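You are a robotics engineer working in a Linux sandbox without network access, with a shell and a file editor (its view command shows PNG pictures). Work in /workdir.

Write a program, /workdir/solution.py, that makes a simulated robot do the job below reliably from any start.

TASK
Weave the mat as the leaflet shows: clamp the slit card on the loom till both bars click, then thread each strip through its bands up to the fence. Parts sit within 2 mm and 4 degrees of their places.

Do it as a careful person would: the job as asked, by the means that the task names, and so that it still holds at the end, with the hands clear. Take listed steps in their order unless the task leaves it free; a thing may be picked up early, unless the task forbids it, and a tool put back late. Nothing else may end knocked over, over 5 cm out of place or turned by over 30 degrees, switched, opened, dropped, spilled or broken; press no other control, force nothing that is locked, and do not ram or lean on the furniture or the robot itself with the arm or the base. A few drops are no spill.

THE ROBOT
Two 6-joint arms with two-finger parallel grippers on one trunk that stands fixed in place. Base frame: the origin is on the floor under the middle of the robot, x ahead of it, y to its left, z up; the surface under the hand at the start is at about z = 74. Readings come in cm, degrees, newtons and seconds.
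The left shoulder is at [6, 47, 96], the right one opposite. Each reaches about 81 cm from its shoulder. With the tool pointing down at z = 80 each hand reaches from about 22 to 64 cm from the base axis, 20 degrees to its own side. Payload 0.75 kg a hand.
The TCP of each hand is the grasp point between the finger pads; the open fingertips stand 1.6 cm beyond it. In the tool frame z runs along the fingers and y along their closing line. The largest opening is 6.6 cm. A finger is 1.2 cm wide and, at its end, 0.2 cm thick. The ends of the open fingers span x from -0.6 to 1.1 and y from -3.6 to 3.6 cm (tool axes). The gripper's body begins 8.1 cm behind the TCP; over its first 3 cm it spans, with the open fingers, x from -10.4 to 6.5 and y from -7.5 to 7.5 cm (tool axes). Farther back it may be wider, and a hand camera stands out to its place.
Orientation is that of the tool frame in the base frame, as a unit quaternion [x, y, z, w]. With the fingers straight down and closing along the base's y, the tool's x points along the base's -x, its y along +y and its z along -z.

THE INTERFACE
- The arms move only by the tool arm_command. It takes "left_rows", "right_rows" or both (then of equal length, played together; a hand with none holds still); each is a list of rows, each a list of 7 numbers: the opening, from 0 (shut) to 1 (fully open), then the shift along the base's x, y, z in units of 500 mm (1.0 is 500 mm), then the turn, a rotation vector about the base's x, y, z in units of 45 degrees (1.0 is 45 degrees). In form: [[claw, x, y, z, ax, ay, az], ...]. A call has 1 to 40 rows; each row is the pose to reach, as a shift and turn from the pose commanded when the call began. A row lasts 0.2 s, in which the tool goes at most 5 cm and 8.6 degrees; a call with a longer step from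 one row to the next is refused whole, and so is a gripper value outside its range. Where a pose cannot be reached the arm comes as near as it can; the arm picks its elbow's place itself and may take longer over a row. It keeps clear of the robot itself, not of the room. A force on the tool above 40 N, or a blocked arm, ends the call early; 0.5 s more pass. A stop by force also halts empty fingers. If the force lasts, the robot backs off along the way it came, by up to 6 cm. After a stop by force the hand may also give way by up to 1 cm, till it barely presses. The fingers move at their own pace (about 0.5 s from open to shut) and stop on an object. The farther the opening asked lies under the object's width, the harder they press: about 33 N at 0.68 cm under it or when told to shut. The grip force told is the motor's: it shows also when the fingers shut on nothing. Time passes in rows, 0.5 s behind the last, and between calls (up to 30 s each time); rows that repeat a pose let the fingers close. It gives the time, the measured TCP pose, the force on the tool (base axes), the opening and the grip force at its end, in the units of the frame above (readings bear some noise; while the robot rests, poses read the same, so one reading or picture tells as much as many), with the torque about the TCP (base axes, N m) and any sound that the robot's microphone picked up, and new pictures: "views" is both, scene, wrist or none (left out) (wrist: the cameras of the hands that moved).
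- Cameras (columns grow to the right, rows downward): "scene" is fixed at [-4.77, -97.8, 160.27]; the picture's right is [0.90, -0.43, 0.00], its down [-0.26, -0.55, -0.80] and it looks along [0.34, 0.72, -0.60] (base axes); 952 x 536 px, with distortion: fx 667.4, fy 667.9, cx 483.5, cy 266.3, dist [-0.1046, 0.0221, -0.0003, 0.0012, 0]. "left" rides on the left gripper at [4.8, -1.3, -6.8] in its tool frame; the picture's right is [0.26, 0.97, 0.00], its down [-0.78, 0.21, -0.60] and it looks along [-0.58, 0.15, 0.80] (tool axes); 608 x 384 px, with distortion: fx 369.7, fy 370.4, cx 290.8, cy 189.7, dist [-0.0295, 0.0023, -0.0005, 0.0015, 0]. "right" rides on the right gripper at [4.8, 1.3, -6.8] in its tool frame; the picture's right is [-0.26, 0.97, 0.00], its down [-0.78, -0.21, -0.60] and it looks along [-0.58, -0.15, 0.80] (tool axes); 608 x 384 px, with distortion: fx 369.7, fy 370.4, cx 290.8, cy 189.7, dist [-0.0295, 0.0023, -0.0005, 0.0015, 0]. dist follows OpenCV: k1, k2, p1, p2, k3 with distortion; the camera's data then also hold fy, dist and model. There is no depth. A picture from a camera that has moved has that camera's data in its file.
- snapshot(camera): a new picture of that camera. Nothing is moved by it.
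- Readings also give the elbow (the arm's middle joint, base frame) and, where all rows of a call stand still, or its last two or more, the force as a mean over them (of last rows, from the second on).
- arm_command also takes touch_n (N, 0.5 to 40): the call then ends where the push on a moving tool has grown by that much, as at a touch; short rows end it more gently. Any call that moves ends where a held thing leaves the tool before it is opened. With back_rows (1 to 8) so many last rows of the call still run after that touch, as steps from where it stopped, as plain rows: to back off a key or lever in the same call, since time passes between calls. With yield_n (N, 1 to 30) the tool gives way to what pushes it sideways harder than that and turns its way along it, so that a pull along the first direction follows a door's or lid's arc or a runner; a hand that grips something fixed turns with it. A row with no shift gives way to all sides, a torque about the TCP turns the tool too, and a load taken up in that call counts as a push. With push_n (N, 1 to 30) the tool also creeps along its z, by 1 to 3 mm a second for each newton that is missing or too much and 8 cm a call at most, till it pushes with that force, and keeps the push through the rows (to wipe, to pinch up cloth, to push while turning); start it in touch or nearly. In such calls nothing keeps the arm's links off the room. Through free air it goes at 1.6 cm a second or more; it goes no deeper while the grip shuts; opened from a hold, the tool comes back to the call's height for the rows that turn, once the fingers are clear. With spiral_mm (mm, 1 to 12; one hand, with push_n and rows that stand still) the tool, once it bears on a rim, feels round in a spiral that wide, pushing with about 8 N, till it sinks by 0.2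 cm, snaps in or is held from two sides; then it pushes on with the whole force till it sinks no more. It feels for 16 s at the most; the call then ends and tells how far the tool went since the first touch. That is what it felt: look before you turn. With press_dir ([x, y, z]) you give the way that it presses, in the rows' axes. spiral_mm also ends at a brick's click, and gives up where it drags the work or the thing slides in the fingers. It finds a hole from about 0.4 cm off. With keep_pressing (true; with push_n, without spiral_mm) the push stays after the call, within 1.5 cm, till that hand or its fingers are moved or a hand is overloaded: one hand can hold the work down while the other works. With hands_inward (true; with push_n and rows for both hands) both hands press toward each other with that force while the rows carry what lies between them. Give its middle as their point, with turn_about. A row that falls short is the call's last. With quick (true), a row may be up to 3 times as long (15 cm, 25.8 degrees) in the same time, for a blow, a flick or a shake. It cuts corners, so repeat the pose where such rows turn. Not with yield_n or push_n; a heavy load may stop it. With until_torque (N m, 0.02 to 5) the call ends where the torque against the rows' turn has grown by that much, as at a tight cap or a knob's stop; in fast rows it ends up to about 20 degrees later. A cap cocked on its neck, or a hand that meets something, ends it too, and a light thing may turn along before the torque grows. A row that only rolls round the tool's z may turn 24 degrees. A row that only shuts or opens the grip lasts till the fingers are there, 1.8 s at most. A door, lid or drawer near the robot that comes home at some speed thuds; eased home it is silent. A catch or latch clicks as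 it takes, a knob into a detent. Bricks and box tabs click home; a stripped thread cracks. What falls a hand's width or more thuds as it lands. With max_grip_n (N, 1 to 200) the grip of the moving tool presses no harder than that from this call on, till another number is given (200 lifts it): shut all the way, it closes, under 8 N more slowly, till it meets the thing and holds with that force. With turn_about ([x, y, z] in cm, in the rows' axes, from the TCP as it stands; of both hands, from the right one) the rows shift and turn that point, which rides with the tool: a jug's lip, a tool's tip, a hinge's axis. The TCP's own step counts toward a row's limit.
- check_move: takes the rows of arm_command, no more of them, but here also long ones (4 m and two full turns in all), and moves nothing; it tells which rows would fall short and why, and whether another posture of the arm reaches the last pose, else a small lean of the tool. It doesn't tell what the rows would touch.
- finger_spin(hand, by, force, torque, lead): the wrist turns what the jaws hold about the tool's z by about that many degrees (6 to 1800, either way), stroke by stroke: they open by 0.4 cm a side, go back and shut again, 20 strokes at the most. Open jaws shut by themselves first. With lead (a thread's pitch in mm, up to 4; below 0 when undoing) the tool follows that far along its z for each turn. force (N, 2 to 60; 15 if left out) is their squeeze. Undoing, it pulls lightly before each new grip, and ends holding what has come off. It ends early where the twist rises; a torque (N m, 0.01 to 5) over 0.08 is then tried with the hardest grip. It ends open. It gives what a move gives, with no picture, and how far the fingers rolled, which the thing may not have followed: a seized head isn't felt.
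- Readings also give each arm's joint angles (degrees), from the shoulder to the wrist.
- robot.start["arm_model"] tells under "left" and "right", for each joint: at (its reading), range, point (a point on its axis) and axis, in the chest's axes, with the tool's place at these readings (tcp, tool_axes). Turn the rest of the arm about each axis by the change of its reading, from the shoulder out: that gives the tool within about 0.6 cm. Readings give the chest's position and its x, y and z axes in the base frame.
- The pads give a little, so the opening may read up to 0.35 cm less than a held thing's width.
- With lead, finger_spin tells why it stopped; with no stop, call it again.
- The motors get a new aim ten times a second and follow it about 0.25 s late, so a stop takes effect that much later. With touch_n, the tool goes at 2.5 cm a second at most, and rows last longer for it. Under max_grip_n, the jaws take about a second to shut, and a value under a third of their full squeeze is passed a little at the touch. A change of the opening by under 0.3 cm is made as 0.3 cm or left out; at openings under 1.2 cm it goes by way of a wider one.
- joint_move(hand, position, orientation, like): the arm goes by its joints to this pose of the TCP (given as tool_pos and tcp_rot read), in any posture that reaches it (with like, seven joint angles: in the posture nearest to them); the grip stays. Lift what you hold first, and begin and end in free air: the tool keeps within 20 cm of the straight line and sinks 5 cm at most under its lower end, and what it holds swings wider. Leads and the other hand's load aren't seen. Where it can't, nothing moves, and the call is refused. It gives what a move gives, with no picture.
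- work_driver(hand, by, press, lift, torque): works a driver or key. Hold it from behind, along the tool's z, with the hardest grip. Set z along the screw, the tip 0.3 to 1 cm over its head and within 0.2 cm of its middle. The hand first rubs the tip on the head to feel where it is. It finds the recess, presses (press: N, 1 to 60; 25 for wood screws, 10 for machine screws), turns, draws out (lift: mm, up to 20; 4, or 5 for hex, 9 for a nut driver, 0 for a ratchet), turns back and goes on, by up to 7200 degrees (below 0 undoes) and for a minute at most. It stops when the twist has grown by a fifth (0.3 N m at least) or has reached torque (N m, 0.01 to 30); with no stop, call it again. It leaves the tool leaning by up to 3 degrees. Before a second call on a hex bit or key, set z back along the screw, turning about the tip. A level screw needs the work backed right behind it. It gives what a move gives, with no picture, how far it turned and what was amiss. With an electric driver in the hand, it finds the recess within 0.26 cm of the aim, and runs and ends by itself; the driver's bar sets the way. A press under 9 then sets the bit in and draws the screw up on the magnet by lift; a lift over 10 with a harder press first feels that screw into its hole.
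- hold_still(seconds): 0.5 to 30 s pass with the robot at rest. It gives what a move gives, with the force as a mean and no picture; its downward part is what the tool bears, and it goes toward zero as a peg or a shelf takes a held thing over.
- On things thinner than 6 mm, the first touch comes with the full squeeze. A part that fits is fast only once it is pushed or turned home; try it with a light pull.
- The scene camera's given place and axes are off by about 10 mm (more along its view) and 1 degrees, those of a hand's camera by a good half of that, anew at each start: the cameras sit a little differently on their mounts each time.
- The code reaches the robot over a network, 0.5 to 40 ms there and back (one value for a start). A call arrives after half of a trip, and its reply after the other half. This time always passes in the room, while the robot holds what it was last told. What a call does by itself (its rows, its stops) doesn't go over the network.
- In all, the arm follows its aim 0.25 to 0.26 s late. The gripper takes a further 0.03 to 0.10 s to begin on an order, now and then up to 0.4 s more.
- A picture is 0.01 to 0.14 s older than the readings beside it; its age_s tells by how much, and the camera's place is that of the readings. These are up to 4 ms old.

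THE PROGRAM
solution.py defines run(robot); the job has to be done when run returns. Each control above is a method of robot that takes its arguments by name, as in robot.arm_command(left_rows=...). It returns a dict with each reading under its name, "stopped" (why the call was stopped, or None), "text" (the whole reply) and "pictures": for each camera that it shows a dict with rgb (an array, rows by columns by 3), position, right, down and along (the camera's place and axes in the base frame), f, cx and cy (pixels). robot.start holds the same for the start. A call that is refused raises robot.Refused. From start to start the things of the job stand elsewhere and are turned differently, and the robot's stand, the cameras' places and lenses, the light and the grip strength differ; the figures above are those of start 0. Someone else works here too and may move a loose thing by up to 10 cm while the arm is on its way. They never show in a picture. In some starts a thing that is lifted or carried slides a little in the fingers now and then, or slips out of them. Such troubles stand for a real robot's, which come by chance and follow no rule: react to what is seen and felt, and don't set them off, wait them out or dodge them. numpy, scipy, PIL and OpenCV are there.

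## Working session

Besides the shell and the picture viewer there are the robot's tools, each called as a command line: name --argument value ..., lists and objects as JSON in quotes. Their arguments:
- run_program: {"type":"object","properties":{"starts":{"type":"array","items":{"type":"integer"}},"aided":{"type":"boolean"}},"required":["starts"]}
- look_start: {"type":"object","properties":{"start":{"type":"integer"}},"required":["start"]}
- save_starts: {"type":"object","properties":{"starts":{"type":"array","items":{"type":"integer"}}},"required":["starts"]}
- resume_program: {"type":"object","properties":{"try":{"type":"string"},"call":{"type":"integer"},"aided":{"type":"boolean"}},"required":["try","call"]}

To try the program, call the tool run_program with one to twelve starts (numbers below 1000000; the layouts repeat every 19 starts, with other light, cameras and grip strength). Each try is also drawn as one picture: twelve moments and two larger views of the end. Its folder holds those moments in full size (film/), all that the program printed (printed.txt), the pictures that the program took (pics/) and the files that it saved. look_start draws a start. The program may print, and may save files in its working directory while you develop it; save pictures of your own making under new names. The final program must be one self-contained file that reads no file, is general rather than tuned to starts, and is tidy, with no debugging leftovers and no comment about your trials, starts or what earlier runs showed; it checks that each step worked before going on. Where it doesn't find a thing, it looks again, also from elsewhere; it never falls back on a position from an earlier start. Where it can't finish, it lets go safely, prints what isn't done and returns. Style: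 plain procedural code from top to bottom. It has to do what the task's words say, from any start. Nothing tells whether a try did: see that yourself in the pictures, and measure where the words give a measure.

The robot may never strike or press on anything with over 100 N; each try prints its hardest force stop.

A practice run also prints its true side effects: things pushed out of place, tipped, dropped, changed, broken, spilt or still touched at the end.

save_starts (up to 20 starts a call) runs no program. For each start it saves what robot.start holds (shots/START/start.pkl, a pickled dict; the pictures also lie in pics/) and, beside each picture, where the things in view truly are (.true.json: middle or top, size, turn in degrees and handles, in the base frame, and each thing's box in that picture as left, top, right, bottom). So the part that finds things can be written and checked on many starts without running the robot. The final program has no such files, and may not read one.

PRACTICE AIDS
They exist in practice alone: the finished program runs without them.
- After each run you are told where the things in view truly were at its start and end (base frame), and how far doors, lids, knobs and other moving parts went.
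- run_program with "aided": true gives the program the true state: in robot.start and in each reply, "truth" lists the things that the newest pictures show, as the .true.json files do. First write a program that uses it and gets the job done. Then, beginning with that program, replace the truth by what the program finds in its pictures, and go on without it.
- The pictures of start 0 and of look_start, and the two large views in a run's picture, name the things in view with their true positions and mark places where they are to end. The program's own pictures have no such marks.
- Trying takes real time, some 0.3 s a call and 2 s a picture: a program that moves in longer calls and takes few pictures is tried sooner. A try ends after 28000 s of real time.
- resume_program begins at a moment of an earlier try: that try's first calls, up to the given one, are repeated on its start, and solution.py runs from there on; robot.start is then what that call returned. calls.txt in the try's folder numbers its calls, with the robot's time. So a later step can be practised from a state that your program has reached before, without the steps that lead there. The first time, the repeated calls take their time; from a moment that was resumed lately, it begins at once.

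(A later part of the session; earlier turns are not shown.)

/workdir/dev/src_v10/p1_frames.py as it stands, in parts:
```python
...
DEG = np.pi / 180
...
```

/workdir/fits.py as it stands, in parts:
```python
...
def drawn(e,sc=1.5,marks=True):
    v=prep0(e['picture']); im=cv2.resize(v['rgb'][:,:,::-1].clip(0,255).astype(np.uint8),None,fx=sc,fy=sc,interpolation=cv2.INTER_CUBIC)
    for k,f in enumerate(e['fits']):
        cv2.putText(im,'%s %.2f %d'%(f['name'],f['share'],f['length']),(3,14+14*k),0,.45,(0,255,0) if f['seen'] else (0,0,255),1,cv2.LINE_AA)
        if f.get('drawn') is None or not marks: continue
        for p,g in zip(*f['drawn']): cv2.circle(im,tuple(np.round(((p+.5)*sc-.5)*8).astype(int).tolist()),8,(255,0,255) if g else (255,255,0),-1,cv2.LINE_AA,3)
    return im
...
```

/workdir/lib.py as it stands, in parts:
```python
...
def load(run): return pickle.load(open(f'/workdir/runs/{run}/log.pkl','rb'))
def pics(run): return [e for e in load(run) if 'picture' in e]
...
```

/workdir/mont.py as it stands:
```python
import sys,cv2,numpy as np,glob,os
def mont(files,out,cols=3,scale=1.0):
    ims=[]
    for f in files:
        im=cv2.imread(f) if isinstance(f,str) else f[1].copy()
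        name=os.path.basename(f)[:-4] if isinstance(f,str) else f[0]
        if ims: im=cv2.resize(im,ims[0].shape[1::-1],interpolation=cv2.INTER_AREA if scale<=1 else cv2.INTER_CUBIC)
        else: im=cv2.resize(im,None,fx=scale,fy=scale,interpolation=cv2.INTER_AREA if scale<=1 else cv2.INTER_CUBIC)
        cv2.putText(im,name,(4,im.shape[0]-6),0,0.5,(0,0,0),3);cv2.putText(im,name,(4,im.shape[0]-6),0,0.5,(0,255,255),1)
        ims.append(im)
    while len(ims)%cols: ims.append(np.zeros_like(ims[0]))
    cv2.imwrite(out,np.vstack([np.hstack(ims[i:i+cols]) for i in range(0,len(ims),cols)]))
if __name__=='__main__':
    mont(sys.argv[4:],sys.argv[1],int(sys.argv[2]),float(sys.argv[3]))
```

```bash
cd /workdir && awk '$1>335 && $1<420' runs/021_start268/said.txt | grep -v look | cut -c1-130 | head -70
```

```text
 335.2 #124 in hand [0.02, -0.06, 0.02, -0.38, 0.35, 0.34] 1.51
 335.2 #124 low: roll 28.0 slack 1.3
 352.4 #132 settle right 2 [0.03, -0.03, -0.02, 0.02, -0.03, -0.02]
 355.7 #136 settle right 3 [0.06, -0.04, 0.03, 0.03, -0.04, 0.06]
 357.1 #138 down [-0.2, -0.16, 0.53, -0.22, -0.04, 0.29] [-12.0, -7.0, 1.9]
 358.1 #139 down [-0.29, -0.1, 0.54, -0.12, 0.41, 0.32] [5.1, 2.9, 0.1]
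 359.0 #140 down [-0.02, 0.01, 0.36, 0.02, -1.11, 0.62] [-13.0, -6.6, 2.1]
 359.9 #141 down [-0.09, -0.1, 0.36, -0.29, 0.17, 0.0] [8.8, 4.8, -1.2]
 360.9 #142 down [-0.03, -0.13, 0.32, 0.03, 0.57, -0.39] [10.5, 6.0, -0.4]
 361.9 #143 down [-0.55, -0.41, 0.5, -0.22, -0.42, 0.18] [4.3, 3.1, 6.3]
 363.0 #144 down [-0.19, -0.13, 0.41, -0.12, -0.48, -0.64] [12.6, 8.8, -4.2]
 364.2 #145 down [-0.16, -0.13, 0.42, -0.02, 0.09, 0.12] [-4.5, -3.3, 5.3]
 365.1 #146 down [-0.2, -0.26, 0.38, -0.3, -0.88, -0.53] [-13.0, -6.5, 2.4]
 366.2 #147 down [0.02, -0.21, 0.37, -0.03, 0.39, 1.05] [12.2, 8.4, -1.8]
 367.4 #148 down [-0.11, -0.2, 0.4, -0.15, -0.08, 0.15] [-5.7, -3.1, 5.7]
 368.3 #149 down [-0.01, -0.12, 0.14, -0.18, -1.21, 0.26] [-13.3, -7.2, 2.5]
 368.3 #150 on pegs? bar 2 [0.03, 0.01, 0.96, 41.61, 0.63, -174.75]
 385.6 #162 settle right 6 [0.14, -0.01, -0.02, 0.11, -0.01, -0.02]
 387.0 #164 settle right 1 [0.07, 0.06, -0.04, 0.04, 0.06, -0.07]
 388.4 #166 down [-0.38, -0.03, 0.55, 0.0, 0.19, -0.29] [-3.7, -1.9, 1.7]
 389.4 #167 down [-0.12, -0.19, 0.42, -0.01, -1.05, 0.01] [-13.7, -7.3, 1.7]
 390.3 #168 down [-0.07, -0.16, 0.39, -0.12, -0.13, -0.05] [12.7, 8.6, -2.8]
 391.4 #169 down [-0.24, -0.23, 0.42, -0.26, -0.27, -0.42] [-14.9, -9.1, 4.0]
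 392.6 #170 down [-0.1, -0.18, 0.4, -0.1, 1.25, 0.32] [10.7, 6.9, -0.2]
 393.7 #171 down [-0.1, -0.12, 0.39, -0.12, 0.19, 0.57] [-10.8, -6.1, 1.9]
 394.6 #172 down [-0.07, -0.14, 0.34, -0.13, -1.05, -0.56] [-13.0, -8.3, 3.6]
 395.8 #173 down [-0.01, -0.03, 0.23, -0.05, 0.64, -0.72] [9.3, 5.3, -1.0]
 396.9 #174 down [-0.1, -0.18, 0.38, -0.27, 0.19, 0.11] [-14.8, -7.9, 4.5]
 397.8 #175 down [0.01, -0.16, 0.28, -0.13, 0.01, 1.26] [-13.2, -6.4, 2.2]
 398.9 #176 down [-0.01, -0.05, 0.22, -0.01, -0.47, 0.05] [9.0, 4.4, 1.0]
 400.0 #177 down [-0.14, -0.3, 0.35, -0.2, -1.0, 0.7] [-14.0, -8.8, 3.5]
 401.1 #178 down [0.03, -0.14, 0.33, 0.02, 1.16, 1.01] [6.6, 4.2, 0.3]
 402.3 #179 down [-0.58, -0.32, 0.51, -0.24, -0.51, 0.65] [-2.3, -1.3, 1.9]
 403.4 #180 down [-0.08, -0.02, 0.4, -0.13, -1.25, 0.2] [15.5, 9.0, -4.5]
 404.4 #181 down [-0.13, -0.09, 0.36, -0.02, -0.05, 0.16] [7.8, 5.3, -2.9]
 405.5 #182 down [-0.48, -0.11, 0.47, -0.28, -0.99, 0.53] [-11.1, -6.5, 3.0]
 406.6 #183 down [-0.37, 0.01, 0.44, 0.08, -0.92, 0.22] [14.7, 7.4, -3.1]
 407.5 #184 down [-0.36, 0.07, 0.46, -0.01, 0.29, -0.35] [12.6, 6.3, -1.7]
 408.7 #185 down [-0.2, 0.0, 0.38, 0.19, -0.06, 0.61] [-13.3, -7.1, 2.6]
 409.6 #186 down [-0.24, -0.11, 0.47, -0.4, 0.18, -0.02] [13.2, 7.7, -2.3]
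 410.5 #187 down [-0.06, -0.07, 0.41, -0.11, 1.98, 0.54] [13.1, 7.0, -2.4]
 411.7 #188 down [0.03, -0.11, 0.27, 0.09, 0.05, 0.3] [-13.0, -7.2, 1.8]
 412.6 #189 down [-0.0, -0.1, 0.14, 0.02, -0.04, 0.03] [-12.6, -7.2, 3.4]
 412.6 #190 on pegs? bar 2 [0.03, 0.05, 0.97, 43.38, 1.19, -174.46]
```

```bash
cd /workdir && awk '$1>386 && $1<512' runs/021_start230/said.txt | grep -v look | cut -c1-130 | awk 'NR<22 || /settle|pegs/ || NR>50' | head -60
```

```text
 405.1 #141 settle left 6 [-0.1, -0.04, -0.03, -0.12, -0.04, -0.0]
 411.6 #148 settle left 6 [-0.17, 0.12, -0.37, -0.19, 0.12, -0.41]
 412.7 #150 down [-0.3, 0.13, 0.62, 0.37, 0.18, -0.05] [-12.9, 8.5, 4.4]
 413.6 #151 down [-1.15, 0.32, 1.76, 0.72, -0.33, 0.28] [-6.0, 2.9, 3.6]
 415.0 #152 down [-0.72, -0.16, 1.57, -0.16, 0.31, 0.17] [15.7, -8.4, -3.1]
 416.1 #153 down [-0.42, -0.05, 1.38, 0.07, -0.07, -0.25] [-9.6, 5.8, 1.7]
 417.0 #154 down [-0.5, -0.02, 1.08, 0.15, 0.17, 0.13] [-12.7, 8.5, 1.2]
 417.9 #155 down [-0.54, -0.01, 0.88, 0.03, 0.34, 0.12] [-0.4, 0.2, 1.4]
 418.9 #156 down [-0.24, -0.09, 0.53, -0.14, -0.12, 0.12] [14.2, -8.4, -3.8]
 420.0 #157 down [-0.03, 0.03, 0.07, 0.15, 0.15, 0.3] [5.3, -2.8, 2.8]
 420.0 #158 on pegs? bar 1 [0.05, -0.08, 0.99, 31.47, -4.38, -177.12]
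 427.0 #162 surprise bar 1 82.94 [-0.08, -0.05, -0.25] [-2.59, -0.26, 1.17] 1.0
 441.2 #170 settle left 6 [-0.0, 0.12, -0.2, -0.01, 0.12, -0.23]
 443.8 #173 settle left 2 [0.05, 0.03, -0.01, 0.04, 0.03, 0.01]
 445.4 #175 down [-0.22, -0.11, 0.54, -0.2, 0.02, 0.07] [-13.7, 9.2, 1.9]
 446.3 #176 down [-0.28, 0.22, 0.46, 0.4, 0.29, 0.17] [6.3, -3.4, 5.3]
 447.4 #177 down [-0.26, 0.04, 0.46, 0.18, 0.21, 0.67] [13.4, -9.3, -2.9]
 448.6 #178 down [-0.14, 0.02, 0.39, 0.07, 0.24, -0.53] [-6.6, 3.0, 1.3]
 449.7 #179 down [-2.2, 0.54, 3.87, 1.82, 1.67, 0.41] [-5.6, 2.9, 5.1]
 451.0 #180 down [-1.67, -0.07, 4.26, -0.14, -0.14, -0.08] [10.0, -5.5, -0.7]
 452.0 #181 down [-1.6, 0.03, 4.21, 0.08, 1.85, 0.13] [15.0, -10.3, -1.7]
 459.3 #189 on pegs? bar 1 [0.06, -0.05, 0.83, -31.13, 3.43, 176.88]
 477.2 #201 settle left 6 [0.68, -0.42, 3.95, 0.61, -0.42, 4.21]
 485.0 #208 settle left 6 [0.36, -0.25, 1.83, 0.37, -0.24, 2.02]
 506.6 #229 down [-0.39, -0.46, 2.54, -0.35, -1.57, -0.24] [11.2, -8.5, -2.1]
 508.0 #230 TEXT stopped in row 3 (left hand): the force on the tool passed its limit at 40 N (the readings are from after the sto
 508.0 #230 TROUBLE the left arm was stopped: stopped in row 3 (left hand): the force on the tool passed its limit at 40 N (the re
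```

```bash
cd /workdir
export OPENBLAS_NUM_THREADS=1; cat src/p0_debug.py; python3 - <<'E'
from lib import *
L=load('021_start230')
print(L[5].keys())
for e in L:
    if 'picture' not in e and 176<=e.get('n',0)<=184: print({k:(v if not isinstance(v,dict) else v.get('left')) for k,v in e.items() if k not in('truth',) and not k.startswith('right')}); break
E
```

```text
import pickle, time, os, copy
DEBUG = dict(log=[], n=0, t=0, view=None, save=True)
def say(*a):
    print('%6.1f'%DEBUG['t'], '#%d'%DEBUG['n'], *[np.round(x,2).tolist() if isinstance(x,(np.ndarray,float)) else x for x in a],file=open('said.txt','a') if not os.path.exists('fake.py') else None)
def note_reply(reply):
    DEBUG['t']=reply['time']; DEBUG['n']+=bool(DEBUG['log'])
    DEBUG['log'].append(dict(n=DEBUG['n'],r={k:v for k,v in reply.items() if k!='pictures'},aim=dict(AIM),q=dict(JOINTS),bias=dict(BIAS),band=dict(BAND)))
    DEBUG['reply']=reply
    for l in reply['text'].split('\n'):
        if not l.startswith(('time','left_','right_','chest','stops so far','left joints','right joints')) and l.strip(): say('TEXT',l[:200])
def note_view(view,picture):
    DEBUG['n']+= not any(picture is p for p in (DEBUG['reply'].get('pictures') or {}).values())
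    view['id']=len(DEBUG['log'])
    DEBUG['log'].append(dict(n=DEBUG['n'],camera=view['camera'],picture=picture,fits=[],state=dump_state()))
def dump_state():
    return dict(POSE=dict(POSE),PARENT=dict(PARENT),SLOT=dict(SLOT),COV=COV.copy(),JOINTS=dict(JOINTS),GAP=dict(GAP),MODEL=list(MODEL),AIM=dict(AIM),CLAW=dict(CLAW),BIAS=dict(BIAS),BAND=dict(BAND))
def note_fit(view,name,fit,seen):
    if fit['due']==0: return
    DEBUG['log'][view['id']]['fits'].append(dict(name=name,seen=seen,**fit))
def finish_log():
    pickle.dump(DEBUG['log'],open('log.pkl','wb'))
def show(T):
    d=twist(T); return np.r_[d[:3],d[3:]/DEG]
dict_keys(['n', 'camera', 'picture', 'fits', 'state'])
{'n': 176, 'r': None, 'aim': array([-0.58,  1.18, -1.08, -0.28,  0.84,  1.24]), 'q': array([-0.58,  1.19, -1.07, -0.28,  0.84,  1.23]), 'bias': array([-0., -0.,  0., -0., -0.,  0.]), 'band': array([0.  , 0.02, 0.01, 0.  , 0.  , 0.  ])}
```

```bash
cd /workdir && export OPENBLAS_NUM_THREADS=1; python3 - <<'E'
from lib import *
L=load('021_start230')
for e in L:
    if 'picture' not in e and (148<=e['n']<=154 or 176<=e['n']<=184 or 196<=e['n']<=203 or 226<=e['n']<=231): print(e['n'],e['aim']['left']/DEG,e['q']['left']/DEG,e['bias']['left'][1:3]/DEG)
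r=pickle.load(open('shots/2/start.pkl','rb'))
print([j['range'] for j in r['arm_model']['left']['joints']] if 'joints' in r['arm_model']['left'] else r['arm_model']['left'])
E
```

```text
148 [-32.68  64.99 -56.55 -19.39  45.57  72.41] [-32.71  65.71 -55.9  -19.42  45.59  72.71] [-0.14  0.13]
150 [-32.74  65.53 -57.36 -19.57  44.64  73.05] [-32.72  66.28 -56.89 -19.68  45.32  73.04] [-0.13  0.03]
151 [-32.21  68.24 -63.57 -19.22  49.52  71.01] [-32.51  68.11 -63.1  -19.2   49.71  71.31] [-0.13  0.03]
152 [-32.98  61.94 -55.75 -18.97  45.36  72.24] [-32.68  64.78 -56.1  -18.73  45.98  72.17] [-0.13  0.03]
153 [-32.81  64.61 -57.72 -19.37  46.18  72.51] [-32.68  65.17 -56.4  -19.32  46.32  72.76] [-0.13  0.03]
154 [-32.8   64.82 -57.61 -19.16  45.55  72.23] [-32.68  65.5  -56.4  -19.31  45.61  72.6 ] [-0.13  0.03]
176 [-33.45  67.44 -61.84 -15.95  48.05  70.86] [-33.45  68.44 -61.58 -15.8   48.3   70.56] [-0.15  0.12]
177 [-33.11  64.85 -59.49 -15.64  46.9   69.86] [-33.45  67.46 -59.63 -15.64  47.31  70.18] [-0.15  0.12]
178 [-33.08  67.79 -62.47 -15.95  48.62  71.55] [-33.35  68.37 -61.52 -15.7   48.79  71.18] [-0.15  0.12]
179 [-32.82  68.21 -66.59 -16.21  51.6   70.3 ] [-33.17  67.52 -66.02 -15.94  51.75  70.17] [-0.15  0.12]
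180 [-33.57  64.24 -65.86 -14.76  54.41  69.01] [-33.29  67.08 -67.01 -14.38  55.6   68.61] [-0.15  0.12]
181 [-34.04  60.51 -58.14 -14.25  48.72  69.52] [-33.7   63.11 -58.3  -14.18  49.09  69.73] [-0.15  0.12]
182 [-32.83  65.86 -66.58 -15.93  56.12  69.25] [-33.02  65.88 -63.94 -15.81  55.36  69.79] [-0.15  0.12]
183 [-33.66  65.47 -63.68 -14.8   52.44  69.04] [-33.32  66.55 -63.4  -14.94  52.93  69.4 ] [-0.15  0.12]
184 [-33.57  65.17 -62.79 -15.27  51.25  69.85] [-33.33  66.68 -62.12 -15.02  51.71  69.82] [-0.15  0.12]
196 [-34.67  68.21 -66.09 -10.77  51.43  66.04] [-34.35  67.21 -66.42 -10.82  52.55  66.38] [-0.15  0.12]
197 [-34.45  68.31 -65.9  -10.89  51.3   66.04] [-34.33  67.46 -65.36 -10.85  51.73  66.48] [-0.05  0.22]
198 [-34.49  68.41 -66.22 -10.87  51.57  65.93] [-34.35  67.54 -65.08 -10.8   51.6   66.43] [0.05 0.22]
199 [-34.47  68.51 -66.36 -10.91  51.64  65.86] [-34.36  67.47 -65.33 -10.8   51.78  66.44] [0.15 0.13]
200 [-34.45  68.61 -66.41 -10.91  51.63  65.79] [-34.37  67.44 -65.65 -10.82  51.88  66.01] [0.25 0.09]
201 [-34.43  68.71 -66.35 -10.89  51.59  66.3 ] [-34.36  67.05 -66.73 -10.72  52.7   66.49] [0.35 0.13]
203 [-34.44  68.81 -66.22 -10.87  51.47  65.79] [-34.36  67.8  -64.89 -10.73  51.03  66.18] [0.45 0.23]
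226 [-34.84  63.48 -63.4   -9.78  52.45  65.92] [-34.47  66.36 -63.83  -9.78  53.16  65.99] [0.6 0.1]
227 [-34.28  67.58 -66.53 -10.72  53.83  65.3 ] [-34.46  67.6  -65.87 -10.62  53.83  65.67] [0.6 0.1]
228 [-34.07  67.08 -65.88 -11.03  54.31  64.65] [-34.31  67.59 -66.31 -11.    54.79  65.  ] [0.6 0.1]
229 [-33.79  65.45 -65.88 -11.52  55.17  65.93] [-34.12  67.65 -65.32 -11.13  55.19  65.94] [0.6 0.1]
230 [-34.7   68.4  -66.53 -10.49  52.82  65.46] [-34.36  67.18 -67.83 -10.55  54.17  65.56] [0.6 0.1]
231 [-41.48  27.64   4.63  26.84  42.11 -60.68] [-41.02  28.79   4.76  26.18  42.66 -59.65] [0.6 0.1]
{'at': [54.95, 30.98, 0.0, 58.88, 0.01, 91.58, 54.68], 'range': [[-175.0, 175.0], [-104.0, 70.0], [0.0, 0.0], [2.0, 178.0], [-175.0, 175.0], [-105.0, 126.0], [-175.0, 175.0]], 'point': [[6.0, 47.0, -4.8], [6.0, 47.0, 0.0], [6.0, 47.0, 0.0], [17.8, 30.18, 22.65], [29.29, 13.81, 22.7], [35.03, 5.62, 22.73], [34.88, 5.84, 12.25]], 'axis': [[0.0, 0.0, -1.0], [0.8186, 0.5743, 0.0], [0.0, 0.0, 0.0], [0.8186, 0.5743, 0.0], [-0.5743, 0.8186, -0.0024], [0.8186, 0.5743, -0.0002], [0.0147, -0.0206, 0.9997]], 'slides': [False, False, False, False, False, False, False], 'tcp': [34.74, 6.03, 2.76], 'tool_axes': [[-0.9999, 0.0037, 0.014], [0.0039, 0.9998, 0.0205], [-0.0139, 0.0206, -0.9997]]}
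```

```bash
cd /workdir; python3 -c "
import cv2
im=cv2.imread('runs/021_start268/film.png'); print(im.shape)
cv2.imwrite('my/a.png',cv2.resize(im[600:,:],None,fx=1.3,fy=1.3,interpolation=cv2.INTER_CUBIC))"; python3 -c "
import json
t=json.load(open('shots/2/pics/000_scene.true.json')); print(t.keys())
for x in t['things']:
    if x['name'] in('weaving loom','slit card'): print(x)
"
```

```text
(1000, 1280, 3)
dict_keys(['time_s', 'things'])
{'name': 'slit card', 'centre': [55.5, 19.6, 75.9], 'size': [14.0, 22.4, 2.0], 'yaw': -88.0, 'tilt': 0, 'foot_top_z': [74.9, 76.9], 'box': [335, 288, 435, 370]}
{'name': 'weaving loom', 'centre': [55.5, -1.9, 76.9], 'size': [20.0, 24.0, 4.1], 'yaw': -90.0, 'tilt': 0, 'foot_top_z': [74.9, 79.0], 'box': [383, 228, 498, 321]}
```

View /workdir/my/a.png

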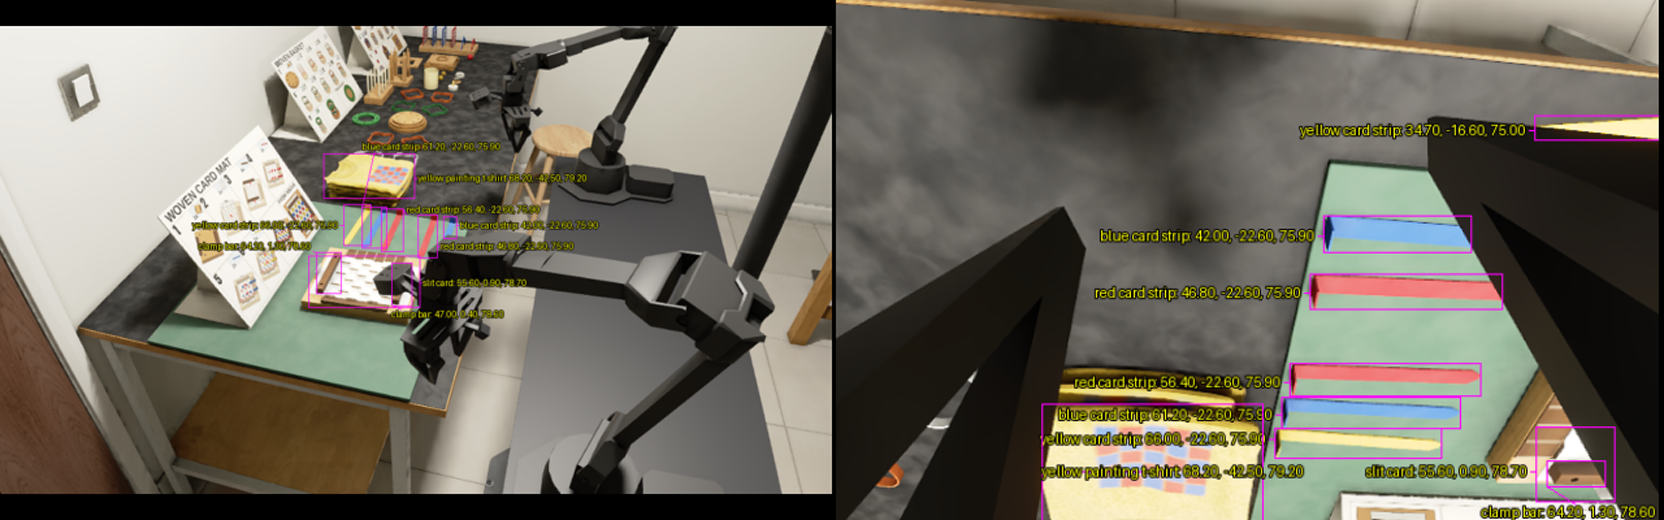

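```bash
cd /workdir; awk '$1>412 && $1<530' runs/021_start268/said.txt | grep -v -E " down " | cut -c1-150 | head -50; echo; grep -E "on pegs" runs/021_start{211,249,287}/said.txt | grep bar | cut -c14-130 | grep -v -E "\[(-?[0-9]{2}|-?[2-9])\."
```

```text
 412.6 #190 look left ('bar 2',) 
 412.6 #190 on pegs? bar 2 [0.03, 0.05, 0.97, 43.38, 1.19, -174.46]
 414.7 #192 look right ('bar 2',) 
 420.6 #194 look left ('loom', 'bar 2') 
 423.6 #196 look left ('loom', 'bar 2') 
 425.4 #197 settle right 1 [-0.06, 0.03, 0.02, -0.03, 0.03, 0.04]
 425.4 #198 look left ('bar 2',) 
 431.3 #204 settle right 6 [-0.0, 0.04, 0.03, -0.0, 0.04, 0.01]
 431.3 #205 look left ('bar 2',) 
 447.2 #221 look left ('bar 2',) 
 447.2 #221 on pegs? bar 2 [-0.24, 0.34, 1.64, 43.34, 7.94, -173.28]
 449.1 #223 look right ('bar 2',) 
 453.4 #225 look left ('loom', 'bar 2') 
 459.0 #227 look left ('loom', 'bar 2') 
 463.1 #230 settle right 3 [-0.0, -0.01, 0.05, -0.02, -0.01, 0.05]
 463.1 #231 look left ('bar 2',) 
 466.9 #234 settle right 3 [-0.05, -0.01, -0.06, -0.05, -0.01, -0.03]
 466.9 #235 look left ('bar 2',) 
 480.8 #249 look left ('bar 2',) 
 480.8 #249 on pegs? bar 2 [-0.53, 0.24, 1.4, 42.26, 10.0, -172.2]
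 482.7 #250 TROUBLE the bar 2 does not go onto the pegs
 482.7 #250 make way left
 492.2 #252 TEXT stopped in row 18 (right hand): the held thing left the tool; the commanded pose is now the measured one
 492.2 #252 CLEAR the right arm was stopped: stopped in row 18 (right hand): the held thing left the tool; the commanded pose is now the measured one
 510.2 #261 look right ('loom',) 
 514.5 #263 look left () 
 526.8 #265 look left () 

t211/said.txt: 326.0 #127 on pegs? bar 2 [0.1, 0.01, 0.89, -1.65, -23.84, 0.26]
t211/said.txt: 406.1 #202 on pegs? bar 2 [-0.4, 0.69, 3.8, 2.28, -24.33, -0.4]
t211/said.txt: 436.3 #227 on pegs? bar 2 [0.09, -0.02, 0.79, -0.18, -24.0, 0.12]
t211/said.txt: 448.7 #233 on pegs? bar 2 [0.04, -0.02, 0.17, -0.01, -0.42, -0.37]
t211/said.txt: 581.8 #301 on pegs? bar 1 [0.01, 0.04, 0.34, -1.41, 0.51, -179.52]
t211/said.txt: 595.4 #307 on pegs? bar 1 [0.03, -0.03, 0.23, 0.14, -1.85, 0.31]
t249/said.txt: 375.9 #143 on pegs? bar 2 [0.04, 0.04, 0.75, -0.71, -28.25, 0.0]
t249/said.txt: 387.4 #149 on pegs? bar 2 [0.07, 0.02, 0.17, -0.24, -0.67, -0.07]
t249/said.txt: 495.4 #212 on pegs? bar 1 [-0.02, 0.06, 0.31, 0.47, 0.29, 0.17]
t249/said.txt: 507.3 #217 on pegs? bar 1 [0.05, 0.06, 0.27, 0.05, -1.29, 0.03]
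t287/said.txt: 397.6 #144 on pegs? bar 2 [-0.38, 0.33, 1.73, 7.37, -25.08, 1.0]
t287/said.txt: 498.8 #234 on pegs? bar 2 [0.14, 0.15, 4.2, 1.13, -24.41, 0.0]
t287/said.txt: 668.2 #340 on pegs? bar 2 [0.11, -0.06, 0.76, -41.42, 0.7, 174.82]
t287/said.txt: 683.6 #346 on pegs? bar 2 [0.05, -0.1, 0.1, -0.24, -0.44, -0.17]
t287/said.txt: 774.0 #401 on pegs? bar 1 [0.01, -0.02, 0.39, 0.62, 4.28, -179.69]
t287/said.txt: 790.3 #407 on pegs? bar 1 [0.03, -0.05, 0.4, -3.12, -2.89, -0.94]
```

```bash
cd /workdir && export OPENBLAS_NUM_THREADS=1; cat tr2.py; python3 - <<'E'
from lib import *
L=load('021_start268')
for e in L:
    if 'picture' not in e and (e['n'] in(136,149,189,191,204,207,209,211,215,220,222,234,237,239,243,248,250,251,252,253)):
        t=e['r'].get('truth',[]); t=t['things'] if isinstance(t,dict) else t
        print(e['n'],e['aim']['right'][:3]/DEG,e['q']['right']/DEG,e['r']['right_tool_pos'],[(x['centre'],x.get('yaw'),x.get('tilt')) for x in t if ('bar' in x['name'] and x['centre'][1]>-15) or 'slit' in x['name']])
E
```

```text
import sys
from lib import *
# tr2.py RUN from to colour : true tip/tail of the strip that is above the loom's level, in the loom's frame, with force
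L=load(sys.argv[1]); a,b=int(sys.argv[2]),int(sys.argv[3]); K=None
for e in L:
    if 'r' in e and e['r'].get('truth'):
        t=e['r']['truth']; t=t['things'] if isinstance(t,dict) else t
        for x in t:
            if 'loom' in x['name']: K=np.array(x['centre'][:2])+[0,.5]
        if a<=e['n']<=b:
            for x in t:
                if sys.argv[4] in x['name'] and 'strip' in x['name'] and x['centre'][2]>77.5 and x['centre'][1]-K[1]<-1:
                    print(e['n'],np.array(x['centre'][:2])-K,'yaw',x['yaw'],'tilt',x['tilt'],np.array(x['foot_top_z'])-77.7,e['r']['right_contact_force'])
136 [ 30.8   63.59 -51.76] [ 30.98  64.4  -50.78  18.05  43.39 -73.17] [63.66, -7.42, 80.43] [([55.6, -1.4, 78.7], -90.0, 0), ([64.0, -1.5, 80.0], -90.0, 28)]
149 [ 30.38  66.07 -55.69] [ 30.77  66.62 -54.3   18.82  45.98 -73.2 ] [63.66, -7.28, 79.79] [([55.6, -1.4, 78.7], -90.0, 0), ([63.8, -1.4, 79.3], -90.0, 27)]
189 [ 30.82  65.06 -53.06] [ 31.17  65.55 -51.88  17.75  43.67 -72.96] [63.6, -7.25, 79.73] [([55.6, -1.4, 78.7], -90.0, 0), ([63.8, -1.3, 79.4], -90.0, 28)]
191 [ 31.58  61.6  -54.46] [ 31.3   64.49 -54.19  15.12  47.2  -70.1 ] [63.8, -7.38, 81.83] [([55.6, -1.4, 78.7], -90.0, 0), ([64.0, -1.4, 81.4], -90.0, 28)]
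204 [ 31.35  62.89 -53.18] [ 31.39  65.23 -52.69  15.79  44.71 -71.2 ] [63.72, -7.31, 80.36] [([55.6, -1.4, 78.7], -90.0, 0), ([63.9, -1.3, 80.0], -90.0, 28)]
207 [ 31.35  64.26 -53.24] [ 31.38  65.54 -53.11  15.61  44.83 -71.19] [63.77, -7.33, 80.25] [([55.6, -1.4, 78.7], -90.0, 0), ([64.0, -1.4, 79.8], -90.0, 28)]
209 [ 30.97  67.37 -59.22] [ 31.26  67.03 -56.71  15.82  47.86 -71.11] [63.83, -7.18, 80.42] [([55.6, -1.4, 78.7], -90.0, 0), ([63.8, -1.3, 79.9], -89.0, 28)]
211 [ 31.13  65.4  -54.13] [ 31.49  65.68 -53.05  15.61  44.35 -71.18] [63.79, -7.19, 80.12] [([55.6, -1.4, 78.7], -90.0, 0), ([63.9, -1.3, 79.8], -90.0, 29)]
215 [ 31.54  63.94 -54.14] [ 31.42  65.97 -53.49  16.02  44.99 -70.87] [63.67, -7.2, 80.0] [([55.6, -1.4, 78.7], -90.0, 0), ([63.9, -1.2, 79.7], -90.0, 28)]
220 [ 31.17  63.7  -53.24] [ 31.47  65.69 -52.5   15.82  44.28 -71.38] [63.6, -7.29, 79.75] [([55.6, -1.4, 78.7], -90.0, 0), ([63.8, -1.3, 79.4], -90.0, 28)]
222 [ 33.    65.8  -60.32] [ 33.14  67.16 -58.41   6.93  50.72 -62.99] [63.4, -7.29, 80.5] [([55.6, -1.4, 78.7], -90.0, 0), ([63.6, -1.3, 79.6], -92.0, 28)]
234 [ 31.01  63.32 -54.12] [ 31.12  65.58 -53.31  16.63  45.38 -72.66] [63.74, -7.38, 80.31] [([55.6, -1.4, 78.7], -90.0, 0), ([63.9, -1.4, 79.9], -90.0, 28)]
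237 [ 30.72  65.78 -55.35] [ 31.03  66.76 -55.1   17.63  46.28 -73.91] [63.77, -7.15, 80.03] [([55.6, -1.4, 78.7], -90.0, 0), ([63.8, -1.3, 79.7], -89.0, 28)]
239 [ 31.44  62.74 -50.83] [ 31.28  64.96 -51.01  17.79  42.61 -74.49] [63.66, -7.14, 80.03] [([55.6, -1.4, 78.7], -90.0, 0), ([63.8, -1.2, 79.8], -89.0, 30)]
243 [ 30.73  65.44 -53.98] [ 31.12  65.99 -53.28  17.84  44.64 -74.37] [63.71, -7.13, 80.01] [([55.6, -1.4, 78.7], -90.0, 0), ([63.8, -1.2, 79.7], -89.0, 29)]
248 [ 31.18  63.85 -53.  ] [ 31.04  66.09 -52.72  17.89  44.38 -73.71] [63.63, -7.31, 79.54] [([55.6, -1.4, 78.7], -90.0, 0), ([63.8, -1.3, 79.3], -89.0, 28)]
250 [ 33.21  66.62 -61.93] [ 33.48  68.31 -61.02   4.87  52.06 -61.41] [63.67, -7.25, 80.62] [([55.6, -1.4, 78.7], -90.0, 0), ([63.7, -1.3, 79.8], -92.0, 28)]
251 [ 33.21  66.62 -61.93] [ 33.5   68.27 -61.09   4.76  52.13 -61.33] [63.67, -7.26, 80.7] [([55.6, -1.4, 78.7], -90.0, 0), ([63.7, -1.3, 79.8], -92.0, 28)]
252 [ 63.73  55.74 -45.84] [ 64.1   56.37 -45.01 -12.08  62.81  33.13] [36.96, 8.24, 82.92] [([55.6, 0.8, 78.7], -87.0, 0), ([46.8, 7.5, 78.7], 177.0, 6)]
253 [ 64.1   54.91 -45.59] [ 64.09  56.34 -44.97 -12.1   62.7   33.09] [36.98, 8.25, 82.93] [([55.6, 0.8, 78.7], -87.0, 0), ([46.8, 7.5, 78.7], 177.0, 6)]
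```

```bash
cd /workdir && export OPENBLAS_NUM_THREADS=1; cat fits.py; cat src/p3_edges.py; python3 - <<'E'
from lib import *
for run,ns in(('021_start268',(190,194,196,205,221,235,249)),('021_start287',(130,144,148,234,254))):
  for i,e in enumerate(pics(run)):
    if e['n'] in ns:
        print(run,i,e['n'],[(f['seen'],round(f['share'],2),int(f['length']),np.r_[f['d'][:3],f['d'][3:]/DEG].round(1).tolist()) for f in e['fits'] if 'bar' in f['name']])
E
```

```text
import pickle,sys,cv2,numpy as np
sys.path.insert(0,'dev')
from mont import mont
from vis import prepare as prep0
def drawn(e,sc=1.5,marks=True):
    v=prep0(e['picture']); im=cv2.resize(v['rgb'][:,:,::-1].clip(0,255).astype(np.uint8),None,fx=sc,fy=sc,interpolation=cv2.INTER_CUBIC)
    for k,f in enumerate(e['fits']):
        cv2.putText(im,'%s %.2f %d'%(f['name'],f['share'],f['length']),(3,14+14*k),0,.45,(0,255,0) if f['seen'] else (0,0,255),1,cv2.LINE_AA)
        if f.get('drawn') is None or not marks: continue
        for p,g in zip(*f['drawn']): cv2.circle(im,tuple(np.round(((p+.5)*sc-.5)*8).astype(int).tolist()),8,(255,0,255) if g else (255,255,0),-1,cv2.LINE_AA,3)
    return im
if __name__=='__main__':
    L=[e for e in pickle.load(open(f'runs/{sys.argv[1]}/log.pkl','rb')) if 'picture' in e]
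    if len(sys.argv)==2:
        for i,e in enumerate(L): print(i,'#%d'%e['n'],e['camera'],' '.join('%s:%.2f/%d%s'%(f['name'].replace(' ',''),f['share'],f['length'],'' if f['seen'] else '!') for f in e['fits']))
    else:
        ids=eval(sys.argv[2]); cols=int(sys.argv[3]); sc=float(sys.argv[4])
        mont([('%d #%d'%(i,L[i]['n']),drawn(L[i],sc,len(sys.argv)<6)) for i in ids],'my/a.png',cols,1)
# ---------------------------------------------------------------- fitting shapes to pictures

def tone(rgb):
    """Log brightness and two log colour ratios: their steps hardly depend on the light."""
    mix = np.array([[.25, .25, .25], [.9, -.9, 0], [.5, .5, -1]], np.float32)
    return np.log(np.asarray(rgb, np.float32) + 40) @ mix.T


TONES = tone(list(COLOURS.values()))


def prepare(picture):
    """A view: the picture freed of lens distortion, with its camera matrix."""
    K = np.array([[picture['f'], 0, picture['cx']], [0, picture.get('fy', picture['f']), picture['cy']], [0, 0, 1]])
    rgb = np.ascontiguousarray(picture['rgb'], np.float32)
    size, lens = rgb.shape[1::-1], np.array(picture.get('dist', np.zeros(5)), float)
    maps = cv2.initUndistortRectifyMap(K, lens, None, K, size, cv2.CV_32FC1)
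    rgb = cv2.remap(rgb, *maps, cv2.INTER_LINEAR, borderMode=cv2.BORDER_REPLICATE)
    return dict(rgb=cv2.GaussianBlur(rgb, (0, 0), .6), K=K, size=np.array(size), blurred={})


def project(view, points):
    K = view['K']
    return points[..., :2] / np.maximum(points[..., 2:], .1) * [K[0, 0], K[1, 1]] + K[:2, 2]


def rays(view, pixels):
    K = view['K']
    return np.c_[(pixels - K[:2, 2]) / [K[0, 0], K[1, 1]], np.ones(len(pixels))]


def in_sight(view, points):
    """Which points, given in the camera's frame, are in the picture and not behind the other arm."""
    pixel, (centres, radii) = project(view, points), view['arm']
    square, along = np.sum(points * points, 1)[:, None], points @ centres.T
    nearest = np.clip(along / square, 0, 1)
    free = np.sum(centres * centres, 1) - 2 * nearest * along + nearest ** 2 * square > radii ** 2
    return (points[:, 2] > 1) & np.all((pixel > 4) & (pixel < view['size'] - 5), 1) & free.all(1)


def lookup(image, pixels):
    pixels = np.ascontiguousarray(pixels, np.float32)
    return cv2.remap(image, pixels, None, cv2.INTER_LINEAR, borderMode=cv2.BORDER_REPLICATE)


def cast(scene, ray):
    """Depth and material of what each ray meets first; scene lists models with their poses in the camera."""
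    depth, material = np.full(len(ray), 1e4), np.zeros(len(ray), int)
    for model, T in scene:
        eye = inv(T)[:3, 3]
        r = (ray @ T[:3, :3]).astype(np.float32)
        sides = np.cross(model['a'] - eye, model['b'] - eye).astype(np.float32)
        height = np.sum(model['normal'] * (model['a'][model['first']] - eye), 1)
        face, i = np.nonzero(np.logical_and.reduceat(sides @ r.T <= 0, model['first']) & (height < -1e-6)[:, None])
        d = height[face] / np.minimum(np.sum(model['normal'][face] * r[i], 1), -1e-9)
        order = np.argsort(-d)
        order = order[d[order] < depth[i[order]]]
        depth[i[order]], material[i[order]] = d[order], model['material'][face[order]]
    return depth, material


def edge_geometry(view, model, T, ids):
    """Pixels of edge points, their outward normals, how they move with the model, and their lengths."""
    X = model['points'][ids]
    P = apply(T, X)
    pixel = project(view, P)
    along = project(view, P + .01 * model['along'][ids] @ T[:3, :3].T) - pixel
    scale = np.linalg.norm(along, axis=1) + 1e-9
    normal = np.c_[-along[:, 1], along[:, 0]] / scale[:, None]
    z = np.maximum(P[:, 2], .1)[:, None, None]
    lens = view['K'][0, 0] / z * (T[:2, :3] - P[:, :2, None] / z * T[2, :3])
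    return pixel, normal, np.concatenate([lens, np.cross(X[:, None], lens)], 2), 100 * scale * model['size'][ids]


def visible_edges(view, model, T, others):
    """The edge points that should show, with the expected step in tone; none at a crease or faint edge."""
    P = apply(T, model['points'])
    facing = np.sum(model['normal'][model['face']] * (inv(T)[:3, 3] - model['points']), 1) > 0
    ids = np.nonzero(facing & in_sight(view, P) & (model['material'][model['face']] != UNKNOWN))[0]
    if len(ids) == 0:
        return ids, None
    pixel, normal, _, _ = edge_geometry(view, model, T, ids)
    probes = np.vstack([pixel + offset * normal for offset in (-.4, .15, 1.5)])
    depth, met = (x.reshape(3, -1) for x in cast(others + [(model, T)], rays(view, probes)))
    own = model['material'][model['face'][ids]]
    keep = (met[0] == own) & (met[1] != own) & np.all(met != UNKNOWN, 0) & (depth[1] > P[ids, 2] * .99)
    own, beyond = own[keep], met[1][keep]
    steps = TONES[own] - TONES[beyond] + 1e-6
    return ids[keep], unit(steps) * ((STUFF[own] != STUFF[beyond]) & (np.linalg.norm(steps, axis=1) > .25))[:, None]


def agreement(found, expected):
    """How well steps in tone agree, from 0 to 1. Shadows and gloss upset brightness, so hue may count alone."""
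    hue = np.linalg.norm(expected[..., 1:], axis=-1)
    light, red, yellow = np.moveaxis(found, -1, 0)
    tint, in_hue = red * red + yellow * yellow, red * expected[..., 1] + yellow * expected[..., 2]
    strength = np.sqrt(light * light + tint)
    whole = np.where(expected.any(-1), light * expected[..., 0] + in_hue, .7 * strength) / (strength + .08)
    return np.maximum(np.maximum(whole, 0), (hue > .6) / (hue + .1) * in_hue / (np.sqrt(tint) + .1))


def contrast_score(view, pixel, normal, expected, blur):
    """How well the picture's steps in tone agree with the expected ones; one row of points per guess."""
    if blur not in view['blurred']:
        view['blurred'][blur] = cv2.GaussianBlur(tone(view['rgb']), (0, 0), .6 * blur)
    image = view['blurred'][blur]
    found = lookup(image, pixel - blur * normal) - lookup(image, pixel + blur * normal)
    inside = np.all((pixel > 0) & (pixel < view['size'] - 1), -1)
    return np.mean(agreement(found, np.float32(expected)) ** 2 * inside, 1)


def find_edges(view, pixel, normal, expected, reach):
    """Offset along each normal to the best fitting edge, and how well that edge fits."""
    offsets = np.arange(-reach - 3., reach + 4)
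    line = pixel[:, None] + offsets[None, :, None] * normal[:, None]
    side = (normal[:, ::-1] * [1, -1])[:, None]
    rgb = sum(lookup(view['rgb'], line + k * side) for k in (-1, 0, 1)) / 3
    tones = tone(rgb)
    steps = tones[:, :-4] - tones[:, 4:]
    light = rgb ** 1.6 / 25
    slope = np.linalg.norm(light[:, 1:-3] - light[:, 3:-1], axis=2)
    any_edge = np.maximum(.6 * agreement(steps, np.zeros(3)), .42 * slope / (slope + 20))
    fits = np.maximum(agreement(steps, expected[:, None]), any_edge)
    fits = fits[:, 1:-1] * (slope[:, 1:-1] >= slope[:, :-2]) * (slope[:, 1:-1] > slope[:, 2:])
    best = np.argmax(fits ** 2 * np.exp(-.5 * (offsets[3:-3] / reach) ** 2), 1)
    row = np.arange(len(pixel))
    lo, mid, hi = (np.log(slope[row, best + k] + 1) for k in range(3))
    return offsets[3:-3][best] + np.clip(.5 * (hi - lo) / np.maximum(2 * mid - lo - hi, 1e-6), -.5, .5), fits[row, best]


def narrow_down(view, model, T, cov, others):
    """Draws guesses from the pose's uncertainty and narrows them down to those that fit the picture."""
    mean, spread, prior = np.zeros(6), cov * 1.5, np.linalg.inv(cov)
    for _ in range(8):
        pose = T @ step(mean)
        ids, expected = visible_edges(view, model, pose, others)
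        if len(ids) < 8:
            break
        pixel, normal, J, size = edge_geometry(view, model, pose, ids)
        sigma = np.sqrt(np.median(np.einsum('nij,jk,nik->n', J, spread, J)) / 2)
        if sigma < 1.5:
            break
        some = RNG.choice(len(ids), 150, p=size / size.sum())
        guesses = RNG.normal(size=(1200 if sigma > 6 else 400, 6)) @ np.linalg.cholesky(spread).T
        moved = pixel[some] + (guesses @ J[some].reshape(-1, 6).T).reshape(len(guesses), -1, 2)
        score = contrast_score(view, moved, normal[some], expected[some], 6 if sigma > 12 else 3 if sigma > 5 else 1.5)
        score -= .001 * np.sum((guesses + mean) @ prior * (guesses + mean), 1)
        best = guesses[np.argsort(-score)[:12]]
        mean, spread = mean + best[:5].mean(0), .7 * np.cov(best.T) + .04 * spread
    return mean


def fit_pose(view, model, T, cov, others, d):
    """Fits a model's edges to the picture near pose T with covariance cov, beginning with the correction d.

    Gives the correction, the evidence for it (info, pull), the colour, and how much edge was found: its length in
    pixels, its share of what was due outside shade and glare, and its extent against the thing's outline.
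    """
    prior = np.linalg.inv(cov)
    for reach in (5, 4, 3, 2, 2):
        pose = T @ step(d)
        if reach in (5, 3):
            ids, expected = visible_edges(view, model, pose, others)
        if len(ids) < 8:
            return dict(share=0., length=0., due=0.)
        pixel, normal, J, size = edge_geometry(view, model, pose, ids)
        offset, fits = find_edges(view, pixel, normal, expected, reach)
        J, size = np.einsum('ni,nij->nj', normal, J), np.minimum(size, 10)
        target = offset + J @ d
        for _ in range(4):
            weight = (fits > .25) * fits * size / 8 / (1 + ((target - J @ d) / (.45 * reach)) ** 2) ** 2
            info, pull = J.T @ (J * weight[:, None]), J.T @ (weight * target)
            d = np.linalg.solve(info + prior, pull)
    good = (fits > .25) & (np.abs(target - J @ d) < np.maximum(1.3, .06 * np.linalg.norm(J[:, :3], axis=1)))
    inside, outside = lookup(view['rgb'], [pixel - 4 * normal, pixel + 4 * normal])
    glare = (inside.max(1) > 245) & (outside.max(1) > 240)
    firm = size * expected.any(1) * WELL_LIT[model['material'][model['face'][ids]]] * (good | ~glare)
    sides, credit = np.trunc(model['along'][ids, 1] / .95), 10 + .08 * firm[good].sum()
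    share = min((firm[good & (sides == side)].sum() + credit) / (firm[sides == side].sum() + credit) for side in (-1, 0, 1))
    DEBUG['fit'] = (pixel, good)  #D
    colour = np.average(inside, 0, 1e-6 + (model['face'][ids] == 0))
    extent = model['size'][ids[good]].sum() / model['size'][model['face'] == 0].sum()
    return dict(d=d, info=info, pull=pull, share=share, length=firm[good].sum(), due=firm.sum(), extent=extent, colour=colour)


021_start268 51 190 [(True, np.float64(0.95), 199, [0.1, 0.1, 0.1, -0.8, -0.1, 0.0])]
021_start268 53 194 [(True, np.float64(0.89), 357, [0.0, 0.0, 0.0, 0.4, -0.3, -0.1])]
021_start268 54 196 [(True, np.float64(0.87), 595, [0.1, 0.0, 0.0, 0.5, 0.0, -0.2])]
021_start268 56 205 [(True, np.float64(0.9), 585, [-0.0, 0.1, -0.1, 0.0, -0.0, -0.1])]
021_start268 57 221 [(True, np.float64(0.81), 322, [-0.1, -0.3, 0.9, -5.7, -0.0, -0.2])]
021_start268 62 235 [(True, np.float64(0.91), 347, [-0.1, 0.0, -0.1, 0.6, -0.5, -0.0])]
021_start268 63 249 [(True, np.float64(0.75), 298, [0.2, -0.3, 1.0, -7.8, 0.2, 1.1])]
021_start287 42 144 [(True, np.float64(0.76), 527, [0.1, 0.3, 1.1, 7.8, 0.0, 0.0])]
021_start287 44 148 [(True, np.float64(0.79), 249, [-0.2, -0.3, 0.3, 0.1, 0.8, -0.8])]
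021_start287 54 234 [(True, np.float64(0.96), 352, [-0.2, -0.1, -0.0, 1.0, 0.4, -0.3])]
021_start287 59 254 [(np.False_, np.float64(0.06), 39, [-0.1, 0.0, -0.1, 0.1, -0.1, -0.1]), (True, np.float64(0.95), 371, [-0.6, -0.4, -0.8, -1.7, -0.0, 0.2])]
```

```bash
cd /workdir && export OPENBLAS_NUM_THREADS=1; python3 - <<'E'
from fits import *
out=[]
for run,ids in(('021_start268',(57,63)),('021_start287',(42,))):
    L=[e for e in pickle.load(open(f'runs/{run}/log.pkl','rb')) if 'picture' in e]
    for i in ids:
        e=dict(L[i]); e['fits']=[f for f in e['fits'] if 'bar' in f['name']]
        c=e['fits'][-1]['drawn'][0].mean(0)*2.4
        for m in(1,0):
            im=drawn(e,2.4,m); out.append(cv2.getRectSubPix(im,(520,520),tuple(c.tolist())))
cv2.imwrite('my/a.png',np.vstack([np.hstack(out[0::2]),np.hstack(out[1::2])]))
E
```

```text
(no output)
```

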